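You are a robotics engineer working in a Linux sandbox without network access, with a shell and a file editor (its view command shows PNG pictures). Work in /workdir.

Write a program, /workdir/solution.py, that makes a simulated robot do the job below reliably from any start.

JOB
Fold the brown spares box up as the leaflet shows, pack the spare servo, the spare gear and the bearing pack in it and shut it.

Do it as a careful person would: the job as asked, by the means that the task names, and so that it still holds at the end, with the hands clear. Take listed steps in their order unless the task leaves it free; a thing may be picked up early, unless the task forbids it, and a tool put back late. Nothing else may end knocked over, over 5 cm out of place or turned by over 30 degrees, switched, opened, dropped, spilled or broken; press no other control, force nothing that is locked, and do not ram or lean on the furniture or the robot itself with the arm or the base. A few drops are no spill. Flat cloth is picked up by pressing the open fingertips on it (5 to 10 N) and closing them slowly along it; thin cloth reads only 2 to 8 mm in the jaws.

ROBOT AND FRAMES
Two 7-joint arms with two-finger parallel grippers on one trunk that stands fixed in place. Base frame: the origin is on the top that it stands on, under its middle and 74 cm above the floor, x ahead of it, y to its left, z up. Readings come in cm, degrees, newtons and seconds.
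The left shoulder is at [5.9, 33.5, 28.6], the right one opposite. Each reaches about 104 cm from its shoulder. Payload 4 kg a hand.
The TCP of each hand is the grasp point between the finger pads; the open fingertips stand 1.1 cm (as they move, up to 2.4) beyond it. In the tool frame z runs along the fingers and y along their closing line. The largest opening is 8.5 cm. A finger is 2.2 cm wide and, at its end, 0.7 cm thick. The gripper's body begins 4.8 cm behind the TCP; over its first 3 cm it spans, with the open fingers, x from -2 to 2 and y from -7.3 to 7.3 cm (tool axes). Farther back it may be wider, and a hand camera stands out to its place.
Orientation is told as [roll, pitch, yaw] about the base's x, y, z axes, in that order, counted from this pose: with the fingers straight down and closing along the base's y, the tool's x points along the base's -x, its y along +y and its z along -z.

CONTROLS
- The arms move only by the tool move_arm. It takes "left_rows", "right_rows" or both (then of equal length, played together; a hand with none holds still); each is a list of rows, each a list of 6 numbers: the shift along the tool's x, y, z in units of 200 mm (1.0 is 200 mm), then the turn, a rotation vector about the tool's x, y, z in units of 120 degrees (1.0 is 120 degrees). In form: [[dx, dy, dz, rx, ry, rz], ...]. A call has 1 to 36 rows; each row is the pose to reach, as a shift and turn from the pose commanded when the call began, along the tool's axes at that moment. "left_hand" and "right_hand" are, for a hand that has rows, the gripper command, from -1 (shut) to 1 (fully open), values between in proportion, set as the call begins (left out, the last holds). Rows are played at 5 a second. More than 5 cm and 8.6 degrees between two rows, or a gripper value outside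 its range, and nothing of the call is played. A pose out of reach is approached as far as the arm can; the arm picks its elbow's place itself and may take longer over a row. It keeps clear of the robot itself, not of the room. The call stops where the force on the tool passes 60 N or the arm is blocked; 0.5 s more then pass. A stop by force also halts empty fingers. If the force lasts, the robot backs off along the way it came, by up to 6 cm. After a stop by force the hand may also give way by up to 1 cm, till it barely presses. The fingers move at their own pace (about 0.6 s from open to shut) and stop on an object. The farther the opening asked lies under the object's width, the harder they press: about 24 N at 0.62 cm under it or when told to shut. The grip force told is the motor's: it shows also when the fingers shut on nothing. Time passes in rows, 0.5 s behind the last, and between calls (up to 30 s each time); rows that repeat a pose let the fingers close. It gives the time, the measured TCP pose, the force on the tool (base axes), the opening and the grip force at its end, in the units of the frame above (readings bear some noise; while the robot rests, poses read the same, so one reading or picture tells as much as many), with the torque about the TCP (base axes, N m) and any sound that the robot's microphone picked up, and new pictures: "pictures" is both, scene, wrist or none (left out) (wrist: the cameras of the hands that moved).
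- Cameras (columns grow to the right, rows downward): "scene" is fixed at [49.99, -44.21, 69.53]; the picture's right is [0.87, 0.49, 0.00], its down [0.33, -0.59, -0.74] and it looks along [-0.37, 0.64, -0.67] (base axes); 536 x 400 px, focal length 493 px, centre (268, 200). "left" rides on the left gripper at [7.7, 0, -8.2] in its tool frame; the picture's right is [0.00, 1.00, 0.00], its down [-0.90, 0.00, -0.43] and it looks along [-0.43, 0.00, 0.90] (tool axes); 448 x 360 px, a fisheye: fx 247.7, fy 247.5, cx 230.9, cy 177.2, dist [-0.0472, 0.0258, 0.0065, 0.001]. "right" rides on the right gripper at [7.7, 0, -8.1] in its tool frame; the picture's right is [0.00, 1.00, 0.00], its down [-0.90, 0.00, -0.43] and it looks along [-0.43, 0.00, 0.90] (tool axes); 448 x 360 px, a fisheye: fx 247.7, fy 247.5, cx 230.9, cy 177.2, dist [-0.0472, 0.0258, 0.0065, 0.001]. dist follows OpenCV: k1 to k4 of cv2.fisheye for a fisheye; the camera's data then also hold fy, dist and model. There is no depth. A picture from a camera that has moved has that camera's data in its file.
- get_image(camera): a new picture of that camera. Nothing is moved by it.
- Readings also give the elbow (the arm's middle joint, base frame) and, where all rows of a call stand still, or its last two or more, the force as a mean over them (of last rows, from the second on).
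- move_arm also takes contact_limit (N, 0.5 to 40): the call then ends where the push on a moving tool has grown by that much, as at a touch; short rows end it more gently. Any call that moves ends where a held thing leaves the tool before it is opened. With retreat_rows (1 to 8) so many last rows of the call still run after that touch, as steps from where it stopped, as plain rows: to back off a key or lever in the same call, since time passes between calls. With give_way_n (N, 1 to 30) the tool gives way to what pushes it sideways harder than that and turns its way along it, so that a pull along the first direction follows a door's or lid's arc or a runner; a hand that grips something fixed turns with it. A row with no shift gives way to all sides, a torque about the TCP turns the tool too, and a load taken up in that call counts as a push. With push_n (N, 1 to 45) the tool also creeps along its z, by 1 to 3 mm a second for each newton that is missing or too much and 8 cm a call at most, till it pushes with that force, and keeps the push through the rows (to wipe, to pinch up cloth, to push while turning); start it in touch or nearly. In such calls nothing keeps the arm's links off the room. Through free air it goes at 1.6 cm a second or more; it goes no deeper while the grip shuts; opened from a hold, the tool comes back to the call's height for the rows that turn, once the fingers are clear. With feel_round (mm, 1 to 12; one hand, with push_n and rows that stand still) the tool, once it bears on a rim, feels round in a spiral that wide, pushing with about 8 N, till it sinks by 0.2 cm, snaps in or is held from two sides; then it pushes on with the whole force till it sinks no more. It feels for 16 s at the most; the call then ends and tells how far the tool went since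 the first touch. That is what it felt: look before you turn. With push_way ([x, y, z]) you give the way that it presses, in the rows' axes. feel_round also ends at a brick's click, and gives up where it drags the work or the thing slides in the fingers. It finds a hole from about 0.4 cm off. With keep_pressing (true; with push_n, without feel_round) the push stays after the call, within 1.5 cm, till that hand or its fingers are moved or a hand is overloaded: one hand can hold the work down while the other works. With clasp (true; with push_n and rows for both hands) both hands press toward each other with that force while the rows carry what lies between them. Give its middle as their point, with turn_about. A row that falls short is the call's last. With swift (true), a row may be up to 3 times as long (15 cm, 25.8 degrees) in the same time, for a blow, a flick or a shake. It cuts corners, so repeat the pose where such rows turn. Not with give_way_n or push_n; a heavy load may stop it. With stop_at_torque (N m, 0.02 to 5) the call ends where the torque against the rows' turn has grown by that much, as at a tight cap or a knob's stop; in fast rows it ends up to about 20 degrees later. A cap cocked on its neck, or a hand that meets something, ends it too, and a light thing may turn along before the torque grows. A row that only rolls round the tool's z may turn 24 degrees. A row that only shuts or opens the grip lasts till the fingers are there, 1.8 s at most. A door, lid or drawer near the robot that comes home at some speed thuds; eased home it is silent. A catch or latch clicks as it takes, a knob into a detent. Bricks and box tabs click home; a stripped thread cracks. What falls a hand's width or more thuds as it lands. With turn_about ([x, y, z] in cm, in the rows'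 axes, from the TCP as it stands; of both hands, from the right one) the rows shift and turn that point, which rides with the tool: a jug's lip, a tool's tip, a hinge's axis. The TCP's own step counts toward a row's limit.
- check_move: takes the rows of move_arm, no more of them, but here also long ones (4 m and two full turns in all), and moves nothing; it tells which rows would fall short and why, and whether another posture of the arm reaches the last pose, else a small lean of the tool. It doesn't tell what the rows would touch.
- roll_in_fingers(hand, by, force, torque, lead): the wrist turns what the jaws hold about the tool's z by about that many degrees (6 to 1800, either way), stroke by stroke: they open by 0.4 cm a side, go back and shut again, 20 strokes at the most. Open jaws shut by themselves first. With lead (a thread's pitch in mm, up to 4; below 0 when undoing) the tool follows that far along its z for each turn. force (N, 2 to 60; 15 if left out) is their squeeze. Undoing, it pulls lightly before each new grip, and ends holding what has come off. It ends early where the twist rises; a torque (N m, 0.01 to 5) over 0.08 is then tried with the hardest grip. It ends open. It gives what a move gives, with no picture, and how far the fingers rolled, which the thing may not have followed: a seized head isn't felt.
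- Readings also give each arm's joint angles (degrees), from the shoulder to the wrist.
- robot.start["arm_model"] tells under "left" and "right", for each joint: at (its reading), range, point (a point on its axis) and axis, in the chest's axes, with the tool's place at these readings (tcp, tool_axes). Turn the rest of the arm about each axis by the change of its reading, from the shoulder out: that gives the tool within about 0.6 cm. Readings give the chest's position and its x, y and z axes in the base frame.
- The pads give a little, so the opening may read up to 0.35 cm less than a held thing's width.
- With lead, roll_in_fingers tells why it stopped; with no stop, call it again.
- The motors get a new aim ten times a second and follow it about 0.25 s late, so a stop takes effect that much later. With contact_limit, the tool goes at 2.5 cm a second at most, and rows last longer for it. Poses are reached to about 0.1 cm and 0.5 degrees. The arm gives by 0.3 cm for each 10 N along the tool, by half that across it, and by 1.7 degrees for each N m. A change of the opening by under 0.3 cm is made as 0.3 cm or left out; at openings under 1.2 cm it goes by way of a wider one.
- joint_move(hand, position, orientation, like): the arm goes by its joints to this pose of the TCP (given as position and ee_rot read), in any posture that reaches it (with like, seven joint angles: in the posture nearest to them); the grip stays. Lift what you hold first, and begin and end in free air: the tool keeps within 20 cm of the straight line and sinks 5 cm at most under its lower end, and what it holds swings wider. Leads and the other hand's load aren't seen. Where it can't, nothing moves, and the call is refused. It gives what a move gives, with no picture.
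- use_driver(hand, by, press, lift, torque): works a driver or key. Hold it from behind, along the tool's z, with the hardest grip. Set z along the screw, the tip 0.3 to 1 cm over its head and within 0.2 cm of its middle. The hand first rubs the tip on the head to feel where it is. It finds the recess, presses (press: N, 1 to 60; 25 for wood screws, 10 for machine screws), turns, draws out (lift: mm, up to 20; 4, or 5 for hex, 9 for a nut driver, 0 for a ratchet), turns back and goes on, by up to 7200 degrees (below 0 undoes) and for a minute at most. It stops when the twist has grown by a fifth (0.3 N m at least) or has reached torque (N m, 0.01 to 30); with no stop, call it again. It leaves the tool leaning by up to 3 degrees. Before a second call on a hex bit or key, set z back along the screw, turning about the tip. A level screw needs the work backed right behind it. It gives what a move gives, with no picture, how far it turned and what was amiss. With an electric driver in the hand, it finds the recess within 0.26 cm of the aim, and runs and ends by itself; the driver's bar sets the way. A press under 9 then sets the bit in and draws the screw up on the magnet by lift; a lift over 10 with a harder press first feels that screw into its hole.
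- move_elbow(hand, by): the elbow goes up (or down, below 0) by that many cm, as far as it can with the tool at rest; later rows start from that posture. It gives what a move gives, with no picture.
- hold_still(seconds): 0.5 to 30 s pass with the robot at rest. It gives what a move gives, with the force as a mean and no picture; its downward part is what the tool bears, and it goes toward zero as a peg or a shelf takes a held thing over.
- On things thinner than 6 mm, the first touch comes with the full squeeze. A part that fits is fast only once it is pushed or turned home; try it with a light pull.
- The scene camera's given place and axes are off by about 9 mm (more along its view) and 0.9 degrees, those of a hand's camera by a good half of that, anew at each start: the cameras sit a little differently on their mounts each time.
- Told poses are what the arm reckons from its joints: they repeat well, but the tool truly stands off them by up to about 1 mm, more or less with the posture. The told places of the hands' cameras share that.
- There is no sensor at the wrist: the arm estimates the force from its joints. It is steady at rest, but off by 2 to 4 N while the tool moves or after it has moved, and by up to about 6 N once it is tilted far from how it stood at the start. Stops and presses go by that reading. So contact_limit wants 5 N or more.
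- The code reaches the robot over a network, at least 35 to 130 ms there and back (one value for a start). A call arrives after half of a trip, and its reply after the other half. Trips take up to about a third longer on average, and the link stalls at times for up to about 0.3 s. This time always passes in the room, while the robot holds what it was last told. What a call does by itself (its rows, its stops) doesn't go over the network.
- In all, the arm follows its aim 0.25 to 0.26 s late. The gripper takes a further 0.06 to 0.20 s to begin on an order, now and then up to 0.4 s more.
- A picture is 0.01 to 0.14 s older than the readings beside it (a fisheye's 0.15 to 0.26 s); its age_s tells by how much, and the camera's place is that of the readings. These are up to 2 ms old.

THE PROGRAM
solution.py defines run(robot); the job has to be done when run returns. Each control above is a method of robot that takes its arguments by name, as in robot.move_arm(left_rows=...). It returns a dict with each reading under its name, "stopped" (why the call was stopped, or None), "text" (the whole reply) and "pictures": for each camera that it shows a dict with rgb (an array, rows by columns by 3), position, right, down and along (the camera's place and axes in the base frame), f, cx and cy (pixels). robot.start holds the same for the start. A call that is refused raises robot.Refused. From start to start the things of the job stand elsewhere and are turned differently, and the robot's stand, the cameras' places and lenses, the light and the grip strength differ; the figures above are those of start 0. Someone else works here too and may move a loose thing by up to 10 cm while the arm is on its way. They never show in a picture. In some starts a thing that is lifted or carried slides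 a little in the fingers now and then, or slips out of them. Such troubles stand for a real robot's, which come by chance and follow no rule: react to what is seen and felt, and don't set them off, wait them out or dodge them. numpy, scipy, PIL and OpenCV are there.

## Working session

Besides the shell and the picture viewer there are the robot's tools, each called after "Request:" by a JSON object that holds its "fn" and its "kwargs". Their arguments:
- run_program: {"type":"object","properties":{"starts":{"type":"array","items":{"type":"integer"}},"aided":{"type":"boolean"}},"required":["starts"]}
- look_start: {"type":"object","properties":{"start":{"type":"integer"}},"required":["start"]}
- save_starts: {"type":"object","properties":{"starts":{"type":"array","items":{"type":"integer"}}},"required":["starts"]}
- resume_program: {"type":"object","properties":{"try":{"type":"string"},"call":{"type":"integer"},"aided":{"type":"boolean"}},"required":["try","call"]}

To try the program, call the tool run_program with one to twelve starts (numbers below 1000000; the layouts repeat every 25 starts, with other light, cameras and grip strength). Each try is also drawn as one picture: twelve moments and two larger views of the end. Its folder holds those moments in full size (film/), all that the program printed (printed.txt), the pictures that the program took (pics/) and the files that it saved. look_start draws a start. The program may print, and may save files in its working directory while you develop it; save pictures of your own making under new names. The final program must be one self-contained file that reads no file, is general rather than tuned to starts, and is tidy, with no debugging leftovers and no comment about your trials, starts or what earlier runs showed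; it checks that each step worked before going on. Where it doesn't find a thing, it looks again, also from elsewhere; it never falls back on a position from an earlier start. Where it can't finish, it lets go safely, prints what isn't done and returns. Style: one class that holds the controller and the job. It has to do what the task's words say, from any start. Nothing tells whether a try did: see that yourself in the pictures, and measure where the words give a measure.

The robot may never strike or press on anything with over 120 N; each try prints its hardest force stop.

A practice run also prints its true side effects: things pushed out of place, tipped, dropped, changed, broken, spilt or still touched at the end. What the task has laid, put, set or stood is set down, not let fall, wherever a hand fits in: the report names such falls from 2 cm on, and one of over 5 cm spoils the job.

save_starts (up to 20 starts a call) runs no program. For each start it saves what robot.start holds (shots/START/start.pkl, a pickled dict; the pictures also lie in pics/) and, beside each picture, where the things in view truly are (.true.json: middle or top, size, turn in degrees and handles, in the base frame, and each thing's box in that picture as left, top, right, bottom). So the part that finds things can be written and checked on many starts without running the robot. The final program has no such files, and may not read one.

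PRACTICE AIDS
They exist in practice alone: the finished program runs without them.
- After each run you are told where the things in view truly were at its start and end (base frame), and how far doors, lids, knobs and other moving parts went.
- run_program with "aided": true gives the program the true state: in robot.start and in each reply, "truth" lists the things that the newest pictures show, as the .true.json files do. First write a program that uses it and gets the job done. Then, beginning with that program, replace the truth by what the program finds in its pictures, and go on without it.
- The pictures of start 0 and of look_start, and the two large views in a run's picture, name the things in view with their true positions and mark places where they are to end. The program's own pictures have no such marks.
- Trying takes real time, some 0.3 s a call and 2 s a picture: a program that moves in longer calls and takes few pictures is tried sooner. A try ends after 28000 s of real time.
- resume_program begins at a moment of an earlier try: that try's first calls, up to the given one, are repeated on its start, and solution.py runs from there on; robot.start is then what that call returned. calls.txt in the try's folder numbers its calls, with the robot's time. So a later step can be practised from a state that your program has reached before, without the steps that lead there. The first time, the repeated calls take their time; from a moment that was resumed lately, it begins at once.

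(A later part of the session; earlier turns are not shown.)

```bash
cd /workdir && for e in 13 19 20 33 34 35 36; do echo "## e$e"; cat my/e$e.py; done
```

```text
## e13
def run(robot):
    b=BoxPacker(robot); b.angles={'right front ear':81}; b.truth()
    h,P,u=b.do_crease('inner wall',(0,-13.09),4.61,130,0,FLOOR,show=())
    b.wait(3); b.follow(h,P[:11:-1]); b.shift(h,1.5*u); b.shift(h,5*Z); b.truth('released',cams=('scene',h))
    R=spin(Z,b.pose[2])@tool_turn(0,12,0)
    W=lambda y,z:to_world(b.pose,[0,y,z])-R[:,2]*2.38
    b.travel(h,W(-13.09,7),R,opening=7); b.follow(h,[W(-13.09,1.8)]); b.grip(h,0); b.rd(h,'grip'); b.truth(cams=('scene',h))
    arc=lambda t:W(-7.65-5.44*np.cos(np.radians(t)),1.8+5.44*np.sin(np.radians(t)))
    for t in (30,60,90):
        b.follow(h,[arc(a) for a in range(t-24,t+1,6)]); b.rd(h,t); b.truth(cams=('scene',h))
    b.wait(5)
    b.follow(h,[arc(a) for a in range(84,53,-6)]); b.grip(h,4); b.shift(h,5*Z); b.truth('released',cams=('scene',h))
## e19
def run(robot):
    b=BoxPacker(robot); b.truth(); h='right'
    u=spin(Z,b.pose[2]); b.rd(h)
    b.shift(h,u@[0,-1.0 if b.angles['wall top']>60 else -0.4,0],step=0.2)
    for i in range(9):
        b.shift(h,u@[0,-0.45,0],step=0.15); b.rd(h,i); b.truth(cams=('scene',h))
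        if np.linalg.norm(b.force(h))>44: break
    b.wait(3); b.truth(cams=('scene',h)); b.resync(h); b.shift(h,u@[0,3,0],step=0.5); b.shift(h,8*Z); b.truth('released')
## e20
def run(robot):
    b=BoxPacker(robot); b.truth(); h='right'
    u=spin(Z,b.pose[2]); b.rd(h)
    b.shift(h,u@[0,-0.8,0],step=0.2)
    for i in range(7):
        b.shift(h,u@[0,0,-0.3],step=0.1); b.rd(h,i); b.truth(cams=('scene',h))
        if np.linalg.norm(b.force(h))>48: break
    b.wait(3); b.truth(cams=('scene',h)); b.resync(h); b.shift(h,u@[0,3,0],step=0.5); b.shift(h,8*Z); b.truth('released')
## e33
def run(robot):
    b=BoxPacker(robot); b.angles={k:90 for k in PANELS if k not in('floor','back wall','lid','lid flap')}; b.truth()
    h,P,u=b.do_crease('lid flap',(0,26.79),3.91,100,0,LID)
    b.follow(h,P[:9:-1]); b.shift(h,1.5*u); b.shift(h,5*Z); b.lift_off(OTHER[h]); b.truth('released')
    h,P,R=b.two(raise_stroke(b.angles),[(x,y) for x in(-3,0,3) for y in(-2,0,2)],35)
    b.travel(h,P[0],R[0],opening=0); b.follow(h,P[1:3],step=1); b.rd(h,'at'); b.truth(cams=('scene',h))
    for j in range(3,28,5):
        b.follow(h,P[j:j+5]); b.rd(h,j); b.truth(cams=('scene',h))
    b.wait(15); b.follow(h,P[-1:12:-1]); b.shift(h,3*u+3*Z); b.lift_off(OTHER[h]); b.truth('released')
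    b.park('right'); b.park('left'); b.truth()
## e34
def run(robot):
    b=BoxPacker(robot); b.angles={k:90 for k in PANELS if k not in('floor','back wall','lid','lid flap')}; b.truth(); b.angles.update({'back wall':39.4,'lid':9.8})
    work=shut_stroke(b.angles)
    n=int(np.argmax([s['lid']>=60 for s in work.states]))+1; print(n,work.states[n-1])
    work.states=work.states[:n]; work.places=work.places[:,:n]; work.turns=work.turns[:,:n]; work.openings=work.openings[:n]; work.samples=np.unique([0,*np.linspace(1,n-1,5).astype(int)])
    hold=brace_stroke(work.states[1::5]+work.states[-1:])
    print(len(hold.cost))
    c,h,i,k=b.assign(b.pose,work,hold); print(c,h,np.round(work.turns[i,0],2),np.round(work.places[i,-1],1),np.round(hold.turns[k,0],2),np.round(hold.places[k,-1],1))
    o=OTHER[h]; u=spin(Z,b.pose[2])
    b.take_hold(o,hold,k,35); b.rd(o,'hold'); b.truth()
    P,R=b.placed(work,i); b.travel(h,P[0],R[0],opening=0); T=list(zip(P,R)); b.follow(h,[P[1]])
    b.play(h,T[2:]); b.rd(h); b.truth()
    b.shift(h,u@[0,2.6,-1.5]); b.truth()
    b.shift(o,u@[0,-1,1.5],step=0.5); b.resync(o); b.shift(o,u@[0,-4,2]); b.truth('unbraced'); b.wait(5); b.truth('later')
    def tip(l,f,r=2.2): return on_panel({'back wall':90,'lid':l,'lid flap':f},'lid flap',0,26.79+r,0)
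    Rt=u@tool_turn(-90,20,-90); off=-Rt[:,0]*-1.1-TIP*Rt[:,2]; print(Rt[:,0]@u)
    W=lambda l,f:to_world(b.pose,tip(l,f))+off
    b.shift(o,u@[0,-2,8]); b.follow(o,[W(60,44)+u@[0,-3,3]],Rt); b.follow(o,[W(60,44),W(62,55),W(64,64)],step=0.5); b.rd(o); b.truth('on flap')
    b.shift(h,u@[0,2,3]); b.truth('L off')
    Rb=u@tool_turn(90); b.follow(h,[to_world(b.pose,[0,11,12+TIP])],Rb); b.follow(h,[to_world(b.pose,[0,10,2.5+TIP]),to_world(b.pose,[0,8.9,2.5+TIP])]); b.rd(h); b.truth('backstop')
## e35
def run(robot):
    b=BoxPacker(robot); b.truth(); o,h='right','left'; u=spin(Z,b.pose[2])
    def tip(l,f,r=2.2): return on_panel({'back wall':90,'lid':l,'lid flap':f},'lid flap',0,26.79+r,0)
    Rt=u@tool_turn(-90,20,-90); off=-Rt[:,0]*-1.1-TIP*Rt[:,2]
    W=lambda l,f:to_world(b.pose,tip(l,f))+off
    for l,f in((64,70),(65,80),(66,90),(68,100),(69,108),(72,110),(75,110),(77,108)):
        b.follow(o,[W(l,f)],step=0.3); print(l,f); b.rd(o); b.truth(cams=('scene',o))
        if np.linalg.norm(b.force(o))>15: break
## e36
def run(robot):
    b=BoxPacker(robot); b.truth(); o,h='right','left'; u=spin(Z,b.pose[2])
    for k in range(3):
        b.shift(o,u@[0,-0.5,0.05],step=0.1); b.rd(o); b.truth(cams=('scene',o))
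    b.shift(o,u@[0,-1.5,1]); b.wait(5); b.truth('free')
    if b.angles['lid']<70: return
    Rt=b.turn[o]
    W=lambda y,z:to_world(b.pose,[0,y,z])-TIP*Rt[:,2]
    b.follow(o,[W(-9,11),W(-4,11),W(-4,8)])
    for z in(7,6.5,6,5.7,5.5,5.3):
        b.follow(o,[W(-4,z)],step=0.2); b.rd(o,z); b.truth(cams=('scene',o))
    b.wait(15); b.shift(o,3*Z,step=0.3); b.truth('top off'); b.shift(h,u@[0,2,0],step=0.3); b.truth('back off'); b.shift(h,12*Z); b.shift(o,10*Z); b.wait(30); b.truth('later')
```

View /workdir/start0/pics/000_scene.png

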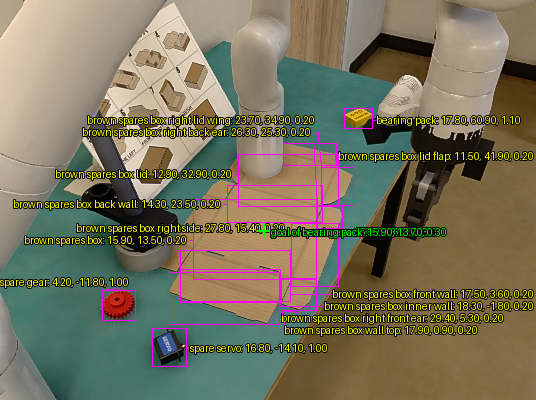

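```bash
cd /workdir && cat my/lay.py; ls my runs | tr '\n' ' '; python - <<'E'
import pickle,numpy as np
np.set_printoptions(suppress=True,linewidth=200,precision=0)
W=pickle.load(open('my/world.pkl','rb'))
for n,w in sorted(W.items()): print(n,w['table'].round().tolist(),'L',w['leaflet'],'B',w['pose'],[v for v in w['items'].values()])
E
```

```text
import json,glob,pickle,numpy as np
for s in range(25):
    T={}
    for f in glob.glob(f'shots/{s}/pics/*.true.json'):
        for t in json.load(open(f))['things']: T[t['name']]=t
    d=pickle.load(open(f'shots/{s}/start.pkl','rb'))
    b=T['brown spares box']
    lid=T.get('brown spares box lid')
    print(s,'box',b['centre'],b['size'],b['yaw'],'lid',lid and lid['centre'][:2],'|',*[(n[:9],T[n]['centre'][:2],T[n]['size'],T[n]['yaw']) for n in ('spare servo','spare gear','bearing pack') if n in T], d['chest position'], d['arm_model']['left']['point'][0],d['arm_model']['right']['point'][0])
    if s==3: print(list(T))
my: dev.py e1.py e10.py e11.py e12.py e13.py e14.py e15.py e16.py e17.py e18.py e19.py e2.py e20.py e21.py e22.py e23.py e24.py e25.py e26.py e27.py e28.py e29.py e3.py e30.py e31.py e32.py e33.py e34.py e35.py e36.py e37.py e38.py e4.py e5.py e6.py e7.py e8.py e9.py hands.png last.sh lay.py leafA.png leafB.png lib0.py m.png m2.png mk.sh mont.py o0.png o1.png o2.png off.py orthoall.png scenes.png scenes2.png t1.py t2.py t3.py t4.py t5.py t6.py t7.py t8.py world.pkl  runs: 002_start1 004_start6 005_start22 006_start22 007_start22 008_start22 009_start22 010_start22 011_start22 012_start22 013_start22 014_start22 015_start22 016_start22 017_start22 018_start22 019_start22 020_start22 021_start22 022_start22 023_start22 024_start22 025_start22 026_start22 027_start22 028_start22 029_start22 030_start22 031_start22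 032_start22 033_start22 034_start22 035_start22 036_start22 037_start22 038_start22 039_start22 040_start22 041_start22 042_start22 043_start22 044_start22 045_start22 046_start22 047_start22 048_start22 049_start22 050_start22 051_start22 052_start22 053_start0 053_start1 053_start10 053_start11 053_start2 053_start3 053_start4 053_start5 053_start6 053_start7 053_start8 053_start9 054_start14 054_start16 054_start22 054_start23 055_start22 0 [[-38.0, -42.0], [33.0, -42.0], [33.0, 84.0], [-38.0, 84.0]] L [-20.  26.  96.] B [16. 14.  9.] [array([ 17., -14., -32.]), array([   4.,  -12., -132.]), array([  18.,   61., -113.])]
1 [[-8.0, -79.0], [63.0, -79.0], [65.0, 45.0], [-7.0, 46.0]] L [ 47. -18. -84.] B [ 15. -15. 167.] [array([  5.,  15., 163.]), array([19., 13., 46.]), array([  18.,  -59., -152.])]
2 [[-8.0, -49.0], [64.0, -49.0], [64.0, 79.0], [-8.0, 79.0]] L [  44.   16. -102.] B [ 16.  16. 176.] [array([  16.,   43., -163.]), array([   8.,   56., -140.]), array([ 16., -24., -45.])]
3 [[-40.0, -42.0], [33.0, -42.0], [33.0, 84.0], [-40.0, 84.0]] L [-19.  30.  92.] B [17.  6. -8.] [array([  6., -22., -10.]), array([ 18., -19., -59.]), array([  19.,   55., -132.])]
4 [[-37.0, -85.0], [39.0, -85.0], [39.0, 40.0], [-37.0, 40.0]] L [-19. -32. 100.] B [ 25. -30. -15.] [array([ 24., -64., 106.]), array([ -1., -62., 177.]), array([  30.,   10., -143.])]
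5 [[-7.0, -78.0], [63.0, -78.0], [63.0, 46.0], [-7.0, 46.0]] L [ 51. -18. -92.] B [ 20.  -9. 166.] [array([ 33.,  15., -37.]), array([11., 25., 98.]), array([ 23., -56., 122.])]
6 [[-9.0, -81.0], [64.0, -81.0], [64.0, 45.0], [-9.0, 45.0]] L [ 44. -12. -74.] B [  9. -17. 168.] [array([24., 17., 75.]), array([  7.,   9., -72.]), array([  22.,  -44., -123.])]
7 [[-35.0, 86.0], [-35.0, -40.0], [33.0, -40.0], [33.0, 86.0]] L [-21.  17.  78.] B [14. 17. -6.] [array([  27.,  -15., -175.]), array([ 12., -16.,  -3.]), array([ 20.,  58., -43.])]
8 [[-27.0, -41.0], [43.0, -41.0], [43.0, 84.0], [-27.0, 84.0]] L [-12.  30.  82.] B [25. 14.  1.] [array([ 29., -24., -69.]), array([ 25., -13., 172.]), array([ 21.,  68., -98.])]
9 [[-28.0, 44.0], [-27.0, -81.0], [45.0, -81.0], [44.0, 44.0]] L [-16. -18.  92.] B [ 26. -26. -20.] [array([ 26., -52.,  91.]), array([ 22., -61.,  47.]), array([   9.,   15., -118.])]
10 [[-11.0, 40.0], [-11.0, -87.0], [61.0, -87.0], [61.0, 40.0]] L [  41.  -24. -106.] B [  6. -14. 182.] [array([ 0., 18., 65.]), array([ 10.,  24., 166.]), array([ 20., -61., -19.])]
11 [[-7.0, -50.0], [65.0, -50.0], [65.0, 76.0], [-7.0, 76.0]] L [  44.    1. -102.] B [   9.   16. -171.] [array([32., 42., 49.]), array([22., 40.,  1.]), array([ 13., -22., 163.])]
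14 [[-40.0, -1.0], [10.0, -51.0], [98.0, 38.0], [48.0, 88.0]] L [  32.    2. -156.] B [ 27.  36. 122.] [array([48., 51., 21.]), array([ 25.,  58., -45.]), array([  3., -10., 153.])]
16 [[-40.0, -0.0], [11.0, -51.0], [98.0, 38.0], [47.0, 88.0]] L [  32.   -4. -150.] B [ 27.  39. 151.] [array([ 32.,  63., 170.]), array([ 47.,  58., -30.]), array([ 13.,   8., 143.])]
22 [[-30.0, -80.0], [43.0, -80.0], [43.0, 44.0], [-30.0, 44.0]] L [-12. -31.  92.] B [ 25. -21.  12.] [array([ 25., -60.,  97.]), array([ 26., -52.,  30.]), array([  26.,   18., -119.])]
23 [[-8.0, -48.0], [63.0, -48.0], [63.0, 75.0], [-8.0, 75.0]] L [ 42.   5. -88.] B [  11.   17. -165.] [array([17., 43., 40.]), array([ 15.,  54., 120.]), array([ 25., -17., 173.])]
```

```bash
cd /workdir && for e in 14 15 16 17 18; do echo "## e$e"; cat my/e$e.py; done; for r in 023 024 029 030 031; do echo "## run $r"; cat runs/${r}_start22/printed.txt | cut -c1-170 | sed 's/np.float64//g' | head -40; done
```

```text
## e14
def run(robot):
    b=BoxPacker(robot); b.truth(); h='right'
    R=spin(Z,b.pose[2])@tool_turn(-90,12,0)
    W=lambda y,z:to_world(b.pose,[0,y,z])-R[:,2]*2.38
    b.shift(h,3*Z); b.travel(h,W(-15,11),R,opening=0)
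    b.follow(h,[W(-14.5,6.5),W(-10.5,7.6),W(-6.7,8.1),W(-5.0,6.9)],step=1)
    for y,z in((-3.0,5.5),(-2.8,4.4),(-3.1,3.3),(-3.7,2.4),(-4.5,1.8),(-5.2,1.5),(-5.8,1.4),(-6.3,1.4),(-6.8,1.4)):
        b.follow(h,[W(y,z)],step=0.4); b.rd(h,(y,z)); b.truth(cams=('scene',h))
    b.wait(3); b.follow(h,[W(-4,1.5),W(-2.5,4),W(-2.5,10)],step=1); b.truth('released')
## e15
def run(robot):
    b=BoxPacker(robot); b.truth(); h='right'; o='left'
    b.rd(h); b.rd(o)
    u=spin(Z,b.pose[2])
    b.shift(h,u@[0,-0.5,0],step=0.2); b.rd(h); 
    b.shift(h,u@[0,0,-0.9],step=0.2); b.rd(h); b.truth(cams=('scene',h))
    b.press(h,30); b.rd(h); b.truth(cams=('scene',h))
    b.lift_off(o); b.truth(); b.rd(h)
    best=None
    for x in(-7,7):
      for cam in range(0,360,30):
        for tilt in(20,30,40):
          for lean in range(0,360,30):
            R=u@tool_turn(cam,tilt,lean); p=to_world(b.pose,[x,-7.4,5.6])-R[:,2]*TIP
            g=ball_gap(arm_balls(o,p,R),b.standing_balls(h)); j=joint_room(arm_joints(o,p,R))
            sc=min(g,4)+0.1*min(j,15)-0.03*tilt
            if j>0 and(best is None or sc>best[0]): best=(sc,g,j,x,cam,tilt,lean,p,R)
    print(best[:7]); p,R=best[7:]
    b.travel(o,p+4*Z,R,opening=0); b.touch(o,-5*Z); b.rd(o); b.truth()
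    for i in range(6):
        b.shift(o,-0.25*Z,step=0.1); b.rd(o); b.truth(cams=('scene',h,o))
    b.lift_off(o); b.truth(); b.lift_off(h); b.truth('end')
## e16
def run(robot):
    b=BoxPacker(robot); b.angles={'right front ear':81}; b.truth()
    L=5.24
    h,P,R=b.two(crease_stroke(b.angles,'wall top',(0,-12.46),L,100),FLOOR,35)
    u=spin(Z,b.pose[2])@-Y
    b.travel(h,P[0],R,opening=0); b.follow(h,[P[1]+0.5*Z]); b.touch(h,-1.2*Z); z=b.position[h][2]
    b.touch(h,-1.6*u,step=0.1); b.rd(h,'edge')
    p0=b.position[h].copy(); p0[2]=z
    def at(t):
        r=L-np.interp(t,[0,55,85],[0.3,0.3,0.9]); a=np.radians(t)
        return p0+u*(r*np.cos(a)+0.15*np.sin(a)-L)+Z*(r*np.sin(a)+0.15*(1-np.cos(a)))
    b.follow(h,[at(0)]); b.rd(h,0); last=0
    for t in(10,20,30,40,50,60,80,100,120):
        b.follow(h,[at(a) for a in np.arange(last+2.5,t+1,2.5)]); last=t; b.rd(h,t); b.truth(cams=('scene',h))
    b.wait(3); b.follow(h,[at(a) for a in range(115,44,-5)]); b.shift(h,1.5*u); b.shift(h,5*Z); b.truth('released',cams=('scene',h))
## e17
def run(robot):
    b=BoxPacker(robot); b.truth(); h='right'
    R=spin(Z,b.pose[2])@tool_turn(0,12,0)
    W=lambda y,z:to_world(b.pose,[0,y,z])-R[:,2]*2.38
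    b.travel(h,W(-12.5,7.5),R,opening=7); b.follow(h,[W(-12.5,2.4)]); b.grip(h,0); b.rd(h,'grip'); b.truth(cams=('scene',h))
    arc=lambda t:W(-7.65-4.83*np.cos(np.radians(t)),2.4+4.83*np.sin(np.radians(t)))
    for t in (30,60,90):
        b.follow(h,[arc(a) for a in range(t-24,t+1,6)]); b.rd(h,t); b.truth(cams=('scene',h))
    b.follow(h,[arc(a) for a in range(84,53,-6)]); b.grip(h,4); b.resync(h); b.shift(h,5*Z); b.truth('released',cams=('scene',h))
    R=spin(Z,b.pose[2])@tool_turn(-90,12,0)
    b.travel(h,W(-15,11),R,opening=0)
    b.follow(h,[W(-14.5,6.5),W(-10.5,7.6),W(-6.7,8.1),W(-5.0,6.9)],step=1); b.rd(h);b.truth(cams=('scene',h))
    for y,z in((-3.6,5.7),(-3.0,4.8),(-2.8,4.0),(-3.1,3.1),(-3.7,2.3),(-4.5,1.7),(-5.2,1.3),(-5.8,1.2),(-6.3,1.2),(-6.7,1.2)):
        b.follow(h,[W(y,z)],step=0.4); b.rd(h,(y,z)); b.truth(cams=('scene',h))
    b.wait(3); b.follow(h,[W(-4,1.5),W(-2.5,4),W(-2.5,10)],step=1); b.truth('released')
## e18
def run(robot):
    b=BoxPacker(robot); b.truth(); h='right'
    R=spin(Z,b.pose[2])@tool_turn(-90,12,0)
    W=lambda y,z:to_world(b.pose,[0,y,z])-R[:,2]*2.38
    for y,z in((-3.5,1.3),(-3.4,0.7),(-4.2,0.6),(-4.7,0.8),(-5.2,1.0),(-5.7,1.2),(-6.1,1.3),(-6.5,1.3),(-6.7,1.0),(-6.7,0.6)):
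        b.follow(h,[W(y,z)],R,step=0.2); b.rd(h,(y,z)); b.truth(cams=('scene',h))
    b.wait(3); b.follow(h,[W(-4,1.5),W(-2.5,4),W(-2.5,10)],step=1); b.truth('released')
## run 023
 TRUE [25.7 -5.9  7. ] 0 {'left back ear': 80.6, 'left front ear': 81.6, 'left side': 76.6, 'right back ear': 81.8, 'right side': 77.6}
plan 5.6 right [-0. -1.  0.] [-0.21  0.   -0.98] hold [0.6 4.6 2.9] [ 0.97 -0.03 -0.24] [-0.24 -0.24 -0.94]
hold left t 304.4 box [0.56 4.62 2.73] lag [0. 0. 0.] F [-4.   5.3 34.5] op 0.0 j3 -25.1 dq 40
edge right t 312.7 box [  0.35 -18.92   2.44] lag [0. 0. 0.] F [ 0.1 -1.8 -1.4] op 0.0 j3 9.3 dq 13
corr [ 0.02 -0.12 -0.02]
130 right t 318.7 box [  0.53 -12.15   5.51] lag [-0.04  0.04 -0.07] F [-0.8 -3.3  2.2] op 0.0 j3 10.9 dq 10
 TRUE [25.7 -5.9  7. ] 0 {'inner wall': 119.4, 'wall top': 8.4}
released TRUE [25.7 -5.9  7. ] 0 {'front wall': 0.9, 'inner wall': 67.6, 'wall top': 1.4}
grip right t 335.1 box [  0.48 -13.16   4.11] lag [0.01 0.07 0.02] F [-0.3 -4.5 -1.1] op 0.29 j3 -8.9 dq 10
 TRUE [25.7 -5.9  7. ] 0 {'inner wall': 86.2, 'wall top': 3.8}
30 right t 336.8 box [  0.47 -12.44   6.77] lag [0.03 0.08 0.08] F [-1.  -4.9 -4.1] op 0.29 j3 -9.6 dq 8
 TRUE [25.7 -5.9  7. ] 0 {'front wall': 29.5, 'inner wall': 58.5, 'wall top': 2.4}
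60 right t 338.5 box [  0.48 -10.49   8.74] lag [0.02 0.12 0.1 ] F [ 1.3 -5.4  0.4] op 0.29 j3 -10.4 dq 8
 TRUE [25.8 -5.9  7. ] 0 {'front wall': 59.1, 'inner wall': 32.5, 'wall top': -1.1}
90 right t 340.1 box [ 0.4  -7.76  9.53] lag [0.1  0.11 0.04] F [-0.6 -5.4  2.9] op 0.29 j3 -11.0 dq 9
 TRUE [25.8 -5.9  7. ] 0 {'front wall': 89.2, 'inner wall': 3.3, 'left front ear': 89.4, 'left side': 75.7, 'right front ear': 89.4, 'right side': 76.7}
released TRUE [25.8 -5.9  7. ] 0 {'front wall': 50.0, 'inner wall': 34.5, 'left front ear': 81.7, 'right front ear': 81.3, 'wall top': 0.4}
## run 024
 TRUE [25.8 -5.9  7. ] 0 {'front wall': 50.0, 'inner wall': 34.5, 'left back ear': 80.6, 'left front ear': 81.7, 'left side': 75.7, 'right back ear': 81.7, 'right front e
(-6.4, 8, 5.2) right t 360.7 box [ 0.44 -9.   10.01] lag [-0.02  0.   -0.04] F [ 0.8 -2.6 -1.9] op 5.16 j3 -9.9 dq 8
 TRUE [25.8 -5.9  7. ] 0 {'front wall': 87.6, 'inner wall': 46.5, 'left front ear': 88.9, 'right front ear': 88.9, 'wall top': 2.8}
(-4.8, 6.7, 5.2) right t 362.6 box [ 0.39 -7.37  8.75] lag [ 0.03 -0.03 -0.08] F [-0.3 -2.5  3.2] op 5.28 j3 -10.1 dq 8
 TRUE [25.8 -6.   7. ] 0 {'front wall': 90.1, 'inner wall': 65.3, 'left front ear': 92.3, 'right front ear': 90.2, 'wall top': 4.5}
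(-3.9, 5.3, 5.2) right t 364.3 box [ 0.39 -6.32  7.48] lag [ 0.03 -0.18 -0.21] F [-2.3  1.3  4.4] op 5.45 j3 -10.2 dq 8
 TRUE [25.8 -6.   7. ] 0 {'inner wall': 77.0, 'left side': 77.0, 'wall top': 5.5}
(-3.9, 4.6, 5.2) right t 365.5 box [ 0.46 -6.24  6.81] lag [-0.04 -0.26 -0.24] F [-2.   2.1  6. ] op 5.48 j3 -9.9 dq 8
 TRUE [25.8 -6.   7. ] 0 {'inner wall': 83.9, 'left side': 77.9, 'wall top': 6.5}
(-3.9, 3.8, 4.2) right t 366.6 box [ 0.5  -6.02  6.31] lag [-0.04  0.02 -0.35] F [-1.1 -4.6  7.5] op 4.44 j3 -9.3 dq 8
 TRUE [25.8 -6.   7. ] 0 {'front wall': 90.8, 'inner wall': 85.9, 'left side': 78.8, 'right front ear': 92.0}
(-4.8, 2.7, 3.2) right t 368.0 box [ 0.48 -6.65  5.38] lag [-0.01  0.25 -0.43] F [ 0.6 -8.5 14.3] op 3.48 j3 -8.9 dq 8
 TRUE [25.8 -6.   7. ] 0 {'front wall': 93.0, 'inner wall': 80.8, 'left front ear': 104.7, 'right front ear': 104.5}
(-5.8, 2.0, 2.2) right t 369.6 box [ 0.5  -6.79  5.12] lag [ 0.   -0.11 -0.78] F [-3.2 -2.5 21.4] op 3.48 j3 -9.1 dq 9
 TRUE [25.8 -6.   7. ] 0 {'front wall': 90.8, 'inner wall': 87.1, 'left front ear': 97.4, 'right front ear': 99.5}
(-6.8, 1.8, 1.0) right t 370.6 box [ 0.48 -7.    5.02] lag [ 0.02 -0.3  -0.88] F [-5.4  1.2 23.5] op 3.51 j3 -9.6 dq 9
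 TRUE [25.8 -6.   7. ] 0 {'front wall': 88.4, 'inner wall': 90.0, 'left front ear': 94.1, 'right front ear': 96.3}
pinch right t 376.9 box [ 0.51 -7.22  4.71] lag [-0.02 -0.08 -0.57] F [-3.3 -3.1 17.9] op 3.51 j3 -9.1 dq 9
 TRUE [25.8 -6.   7. ] 0 {'front wall': 85.8, 'inner wall': 98.2, 'left front ear': 89.8, 'left side': 80.5, 'right front ear': 92.1, 'right side': 80.9, 'wall top': 4.5}
STOP right stopped in row 2 (right hand): the held thing left the tool; the commanded pose is now the measured one
released TRUE [25.9 -6.   7. ] 0 {'front wall': 61.6, 'inner wall': 53.5, 'left front ear': 82.2, 'left side': 79.2, 'right front ear': 83.0, 'wall top': 1.7}
## run 029
 TRUE [25.8 -6.   7. ] 0 {'front wall': 88.0, 'inner wall': 45.0, 'left front ear': 89.5, 'left side': 89.7, 'right back ear': 81.7, 'right front ear': 89.5, 'right side'
(-3.5, 1.3) right t 372.1 box [ 0.56 -3.45  3.64] lag [-0.07 -0.05 -0.01] F [ 1.  -0.6  3.4] op 0.0 j3 -1.1 dq 1
 TRUE [25.8 -6.   7. ] 0 {'inner wall': 50.1, 'left back ear': 80.6, 'wall top': 97.1}
(-3.4, 0.7) right t 373.6 box [ 0.56 -3.35  2.98] lag [-0.06 -0.05  0.05] F [0.  0.9 0.6] op 0.0 j3 -1.3 dq 1
 TRUE [25.8 -6.   7. ] 0 {}
(-4.2, 0.6) right t 375.2 box [ 0.54 -4.05  2.71] lag [-0.05 -0.15  0.22] F [ 0.5  6.7 -1.3] op 0.0 j3 -1.6 dq 2
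 TRUE [25.8 -6.1  7. ] 0 {'inner wall': 58.6}
(-4.7, 0.8) right t 376.7 box [ 0.58 -4.36  2.95] lag [-0.09 -0.34  0.18] F [0.5 9.  0. ] op 0.0 j3 -1.6 dq 2
 TRUE [25.9 -6.2  7. ] 0 {'inner wall': 62.5}
(-5.2, 1.0) right t 378.2 box [ 0.57 -4.69  3.32] lag [-0.08 -0.51  0.01] F [-0.4 14.1 -1.3] op 0.0 j3 -1.7 dq 2
 TRUE [26.  -6.5  7. ] 0 {}
(-5.7, 1.2) right t 379.8 box [ 0.65 -4.88  3.56] lag [-0.16 -0.82 -0.03] F [ 0.4 18.9 -1.4] op 0.0 j3 -1.9 dq 2
 TRUE [26.1 -6.9  8. ] 0 {'inner wall': 64.5, 'wall top': 95.1}
(-6.1, 1.3) right t 381.5 box [ 0.67 -5.21  3.78] lag [-0.18 -0.89 -0.15] F [-0.8 22.3  1.7] op 0.0 j3 -1.9 dq 2
 TRUE [26.3 -7.1  8. ] 0 {'inner wall': 81.2, 'wall top': 83.9}
(-6.5, 1.3) right t 383.0 box [ 0.61 -5.46  3.89] lag [-0.11 -1.05 -0.26] F [-0.9 24.3  3.5] op 0.0 j3 -1.8 dq 2
 TRUE [26.3 -7.3  9. ] 0 {'inner wall': 93.5, 'wall top': 76.1}
(-6.7, 1.0) right t 384.2 box [ 0.61 -5.44  3.85] lag [-0.11 -1.28 -0.52] F [-3.8 28.8 12.1] op 0.0 j3 -2.0 dq 2
 TRUE [26.4 -7.3  9. ] 0 {'inner wall': 96.8, 'wall top': 74.3}
(-6.7, 0.6) right t 385.5 box [ 0.55 -5.47  3.73] lag [-0.06 -1.24 -0.8 ] F [-3.8 27.2 19.3] op 0.0 j3 -1.8 dq 2
 TRUE [26.4 -7.4  9. ] 0 {'inner wall': 98.2}
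released TRUE [26.4 -7.3  9. ] 0 {'front wall': 51.5, 'inner wall': 57.5, 'left front ear': 82.4, 'left side': 81.2, 'right front ear': 81.8, 'right side': 81.5, 'wall to
## run 030
 TRUE [26.  -6.4  8. ] 0 {'front wall': 90.6, 'inner wall': 121.7, 'left back ear': 80.5, 'left side': 87.6, 'right back ear': 81.7, 'right front ear': 89.9, 'right side'
 right t 371.2 box [ 0.59 -5.7   3.81] lag [0. 0. 0.] F [0.2 8.6 2.5] op 0.0 j3 -1.5 dq 1
0 right t 374.0 box [ 0.69 -6.11  3.84] lag [-0.09 -0.43 -0.03] F [-1.  17.   0.9] op 0.0 j3 -1.4 dq 1
 TRUE [26.2 -6.7  8. ] 0 {'wall top': 56.0}
1 right t 375.4 box [ 0.57 -5.97  3.83] lag [-0.14 -0.7  -0.02] F [ 1.6 23.2 -1.5] op 0.0 j3 -1.3 dq 1
 TRUE [26.3 -6.9  8. ] 0 {}
2 right t 376.9 box [ 0.54 -6.09  3.9 ] lag [-0.17 -0.82 -0.09] F [-0.2 26.6  0.8] op 0.0 j3 -1.3 dq 1
 TRUE [26.4 -7.2  8. ] 0 {}
3 right t 378.4 box [ 0.53 -6.09  3.89] lag [-0.22 -0.96 -0.08] F [-1.2 30.6  1.3] op 0.0 j3 -1.2 dq 1
 TRUE [26.4 -7.5  8. ] 0 {}
4 right t 379.8 box [ 0.59 -6.17  3.88] lag [-0.24 -1.03 -0.07] F [-0.1 29.9  0.7] op 0.0 j3 -1.1 dq 1
 TRUE [26.5 -7.9  7. ] 0 {}
5 right t 381.3 box [ 0.68 -6.24  3.89] lag [-0.25 -1.   -0.08] F [-1.2 31.6  0.7] op 0.0 j3 -1.0 dq 1
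 TRUE [26.6 -8.4  7. ] 0 {}
6 right t 382.8 box [ 0.69 -6.13  3.98] lag [-0.29 -1.05 -0.17] F [-0.3 30.6  1.8] op 0.0 j3 -1.0 dq 1
 TRUE [26.7 -8.7  8. ] 0 {'wall top': 58.7}
7 right t 384.2 box [ 0.57 -6.29  3.96] lag [-0.35 -1.03 -0.15] F [ 0.3 32.4  4.2] op 0.0 j3 -0.9 dq 1
 TRUE [26.8 -9.1  8. ] 0 {}
8 right t 385.7 box [ 0.55 -6.41  3.99] lag [-0.38 -0.95 -0.18] F [ 1.2 31.   4.9] op 0.0 j3 -0.8 dq 1
 TRUE [26.8 -9.7  8. ] 0 {}
 TRUE [26.8 -9.7  8. ] 0 {}
released TRUE [26.8 -9.5  8. ] 0 {'front wall': 52.2, 'inner wall': 71.4, 'left front ear': 81.7, 'left side': 79.2, 'right front ear': 81.3, 'right side': 80.7, 'wall to
## run 031
 TRUE [26.8 -9.7  8. ] 0 {'front wall': 90.5, 'inner wall': 120.0, 'left back ear': 80.5, 'left side': 87.9, 'right back ear': 81.6, 'right front ear': 89.9, 'right side'
 right t 385.7 box [ 0.63 -5.8   3.98] lag [0. 0. 0.] F [ 1.2 31.   4.9] op 0.0 j3 -0.8 dq 1
0 right t 388.6 box [ 0.68 -6.55  3.97] lag [-0.05 -0.06 -0.29] F [ 2.1 32.8 14.1] op 0.0 j3 -0.6 dq 1
 TRUE [ 27.  -10.4   8. ] 0 {'wall top': 60.2}
1 right t 389.9 box [ 0.58 -5.84  3.95] lag [-0.06 -0.04 -0.57] F [ 0.6 32.7 21.1] op 0.0 j3 -0.5 dq 1
 TRUE [ 27.  -10.4   8. ] 0 {'inner wall': 117.5, 'wall top': 62.1}
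2 right t 391.2 box [ 0.55 -5.84  3.94] lag [-0.02 -0.04 -0.86] F [ 0.3 32.3 25.9] op 0.0 j3 -0.4 dq 1
 TRUE [ 27.  -10.4   8. ] 0 {'inner wall': 114.5, 'wall top': 65.3}
3 right t 392.4 box [ 0.59 -5.87  3.84] lag [-0.06 -0.01 -1.06] F [-0.9 31.9 32.7] op 0.0 j3 -0.3 dq 0
 TRUE [ 27.  -10.4   8. ] 0 {'inner wall': 108.9, 'wall top': 71.2}
SOUND ['heard: click, click']
4 right t 393.7 box [ 0.56 -5.86  3.73] lag [-0.03 -0.03 -1.25] F [-1.7 31.4 35.3] op 0.0 j3 -0.1 dq 0
 TRUE [ 27.  -10.4   8. ] 0 {'inner wall': 99.5, 'wall top': 81.0}
5 right t 395.0 box [ 0.57 -5.87  3.68] lag [-0.04 -0.02 -1.5 ] F [-3.  31.1 43.5] op 0.0 j3 0.0 dq 0
 TRUE [ 27.  -10.4   8. ] 0 {'inner wall': 96.6, 'wall top': 83.9}
 TRUE [ 27.  -10.4   8. ] 0 {'inner wall': 89.9, 'wall top': 90.7}
STOP right stopped in row 5 (right hand): the force on the tool passed its limit at 60 N (the readings are from after the stop); the commanded pose is now the measured on
released TRUE [ 26.9 -10.4   8. ] 0 {'inner wall': 86.2, 'wall top': 93.0}
```

```bash
cd /workdir && cat runs/055_start22/printed.txt | cut -c1-170 | sed 's/np.float64//g' | head -40; cat runs/052_start22/printed.txt | cut -c1-170 | grep -E "corr|edge|149"; grep -l wing my/e*.py; for e in 21 22; do echo "## e$e"; cat my/e$e.py; done
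```

```text
 TRUE [ 25.5 -21.3  12. ] 0 {}
best right [ 8.9 16.8  4.4  2. ]
dragged TRUE [ 26.5 -10.8  12. ] 0 {}
[ 1.56900024 13.91180212  0.        ] [ 1.  10.5  0. ]
best right [ 8.9 31.7  4.4  7. ]
dragged TRUE [27.  -8.3 12. ] 0 {}
[0.66666667 3.73333333 0.        ] [0.5 2.5 0. ]
plan 1.4 right [ 1. -0.  0.] [ 0.  0. -1.] [7.6 0.  4.6] hold [-5.8  4.   2.9] [-0.47 -0.87 -0.17] [ 0.34 -0.   -0.94]
hold left t 65.1 box [-5.8   4.    2.66] lag [0. 0. 0.] F [-1.8  9.  34.7] op 0.0 j3 -6.2 dq 6
edge right t 76.2 box [15.54 -0.06  2.45] lag [0. 0. 0.] F [ 1.2 -1.  -0.3] op 0.0 j3 -5.9 dq 7
corr [-0.01 -0.   -0.02]
149 right t 84.5 box [7.6  0.05 4.65] lag [-0.64 -0.18 -0.72] F [ 8.6  0.4 13.1] op 0.0 j3 -5.9 dq 7
 TRUE [27.  -8.4 12. ] 0 {'right back ear': -28.5, 'right front ear': -28.5, 'right side': 147.4}
released TRUE [27.  -8.4 12. ] 0 {'right back ear': -32.9, 'right front ear': -32.9, 'right side': 92.5}
plan 4.1 left [-1.  0.  0.] [ 0.  0. -1.] [-7.6  0.   4.6] hold [ 5.6 -4.6  2.9] [ 0.97  0.03 -0.24] [-0.24  0.24 -0.94]
hold right t 116.3 box [ 5.57 -4.58  2.71] lag [0. 0. 0.] F [-5.1 -2.8 34. ] op 0.0 j3 -15.2 dq 16
edge left t 125.7 box [-15.49   0.04   2.45] lag [0. 0. 0.] F [-2.6  0.7  0.7] op 0.0 j3 -34.5 dq 41
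corr [0.06 0.01 0.01]
149 left t 132.5 box [-7.51  0.01  4.52] lag [ 0.   -0.01  0.11] F [-0.7  0.6  1.3] op 0.0 j3 -37.2 dq 39
 TRUE [27.2 -8.3 11. ] 0 {}
released TRUE [27.2 -8.3 11. ] 0 {}
grip right t 174.7 box [9.83 0.01 3.97] lag [ 0.07 -0.01  0.03] F [ 1.1 -1.6 -0.1] op 0.29 j3 -22.6 dq 27
carried TRUE [28.2 -6.   5. ] 0 {'right side': 90.0}
Traceback (most recent call last):
  File "solution.py", line 1056, in run
    b.do_ear(n,155,15)
    ~~~~~~~~^^^^^^^^^^
  File "solution.py", line 990, in do_ear
    h,P,R=s.two(ear_stroke(s.angles,name,top),STRIP); R=R[0]
          ~~~~~^^^^^^^^^^^^^^^^^^^^^^^^^^^^^^^^^^^^^
  File "solution.py", line 983, in two
    if h is None: raise Unfinished('no plan')
                  ^^^^^^^^^^^^^^^^^^^^^^^^^^^
<run_path>.Unfinished: no plan
edge right t 72.4 box [15.45 -0.02  2.44] lag [0. 0. 0.] F [ 2.2 -0.7 -1.6] op 0.0 j3 -7.4 dq 9
corr [-0.09 -0.03 -0.03]
149 right t 79.2 box [7.84 0.01 5.03] lag [-0.37 -0.01 -0.44] F [ 4.8 -2.5  8.1] op 0.0 j3 -7.2 dq 8
edge left t 120.2 box [-15.43   0.03   2.42] lag [0. 0. 0.] F [-1.7  1.  -0.1] op 0.0 j3 -33.2 dq 39
corr [0.11 0.04 0.02]
149 left t 127.0 box [-7.72 -0.09  5.14] lag [ 0.27  0.09 -0.5 ] F [-5.1  1.4  9.5] op 0.0 j3 -35.7 dq 37
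my/e21.py
my/e26.py
my/e28.py
my/e30.py
my/e31.py
## e21
def run(robot):
    b=BoxPacker(robot); b.angles={'left front ear':90,'right front ear':90}; b.truth()
    b.lift_off('left'); b.shift('right',8*Z); b.truth()
    for name,hinge,L in(('right lid wing',(9.2,21),4.05),('left lid wing',(-9.2,21),4.05),('lid flap',(0,26.79),3.91)):
        h,P,u=b.do_crease(name,hinge,L,140,0,LID+[(0,10)])
        b.wait(15); b.follow(h,P[:11:-1]); b.shift(h,1.5*u); b.shift(h,5*Z); b.lift_off(OTHER[h]); b.truth('released')
## e22
def run(robot):
    b=BoxPacker(robot); b.angles={'left front ear':90,'right front ear':90,'front wall':90,'wall top':90,'inner wall':90}; b.truth()
    h,P,R=b.two(crease_stroke(b.angles,'lid flap',(0,26.79),3.91,140),LID+[(0,10)],35)
    W=lambda y,z:to_world(b.pose,[0,y,z])-R[:,2]*2.38
    b.travel(h,W(30,7),R,opening=0); b.follow(h,[W(30,2.8),W(27.5,2.8),W(25.8,2.4)],step=0.5); b.rd(h); b.truth(cams=('scene',h))
    for y,z in((25.2,2.0),(25,1.7),(24.8,1.4),(24.7,1.1),(24.6,0.8)):
        b.follow(h,[W(y,z)],step=0.2); b.rd(h,z); b.truth(cams=('scene',h))
        if b.force(h)[2]>25: break
    for t in (15,30,60):
        q=b.position[h].copy(); b.wait(min(t,30)); 
        if t>30: b.wait(30)
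        b.follow(h,[W(25.8,2.6),W(28,3),W(30,3)],step=0.5); b.truth('released',cams=('scene',h)); b.wait(20); b.truth('later',cams=('scene',h))
        if t<60: b.follow(h,[W(27.5,2.8),W(25.8,2.4),q],step=0.5)
    b.shift(h,8*Z); b.lift_off(OTHER[h]); b.truth()
```

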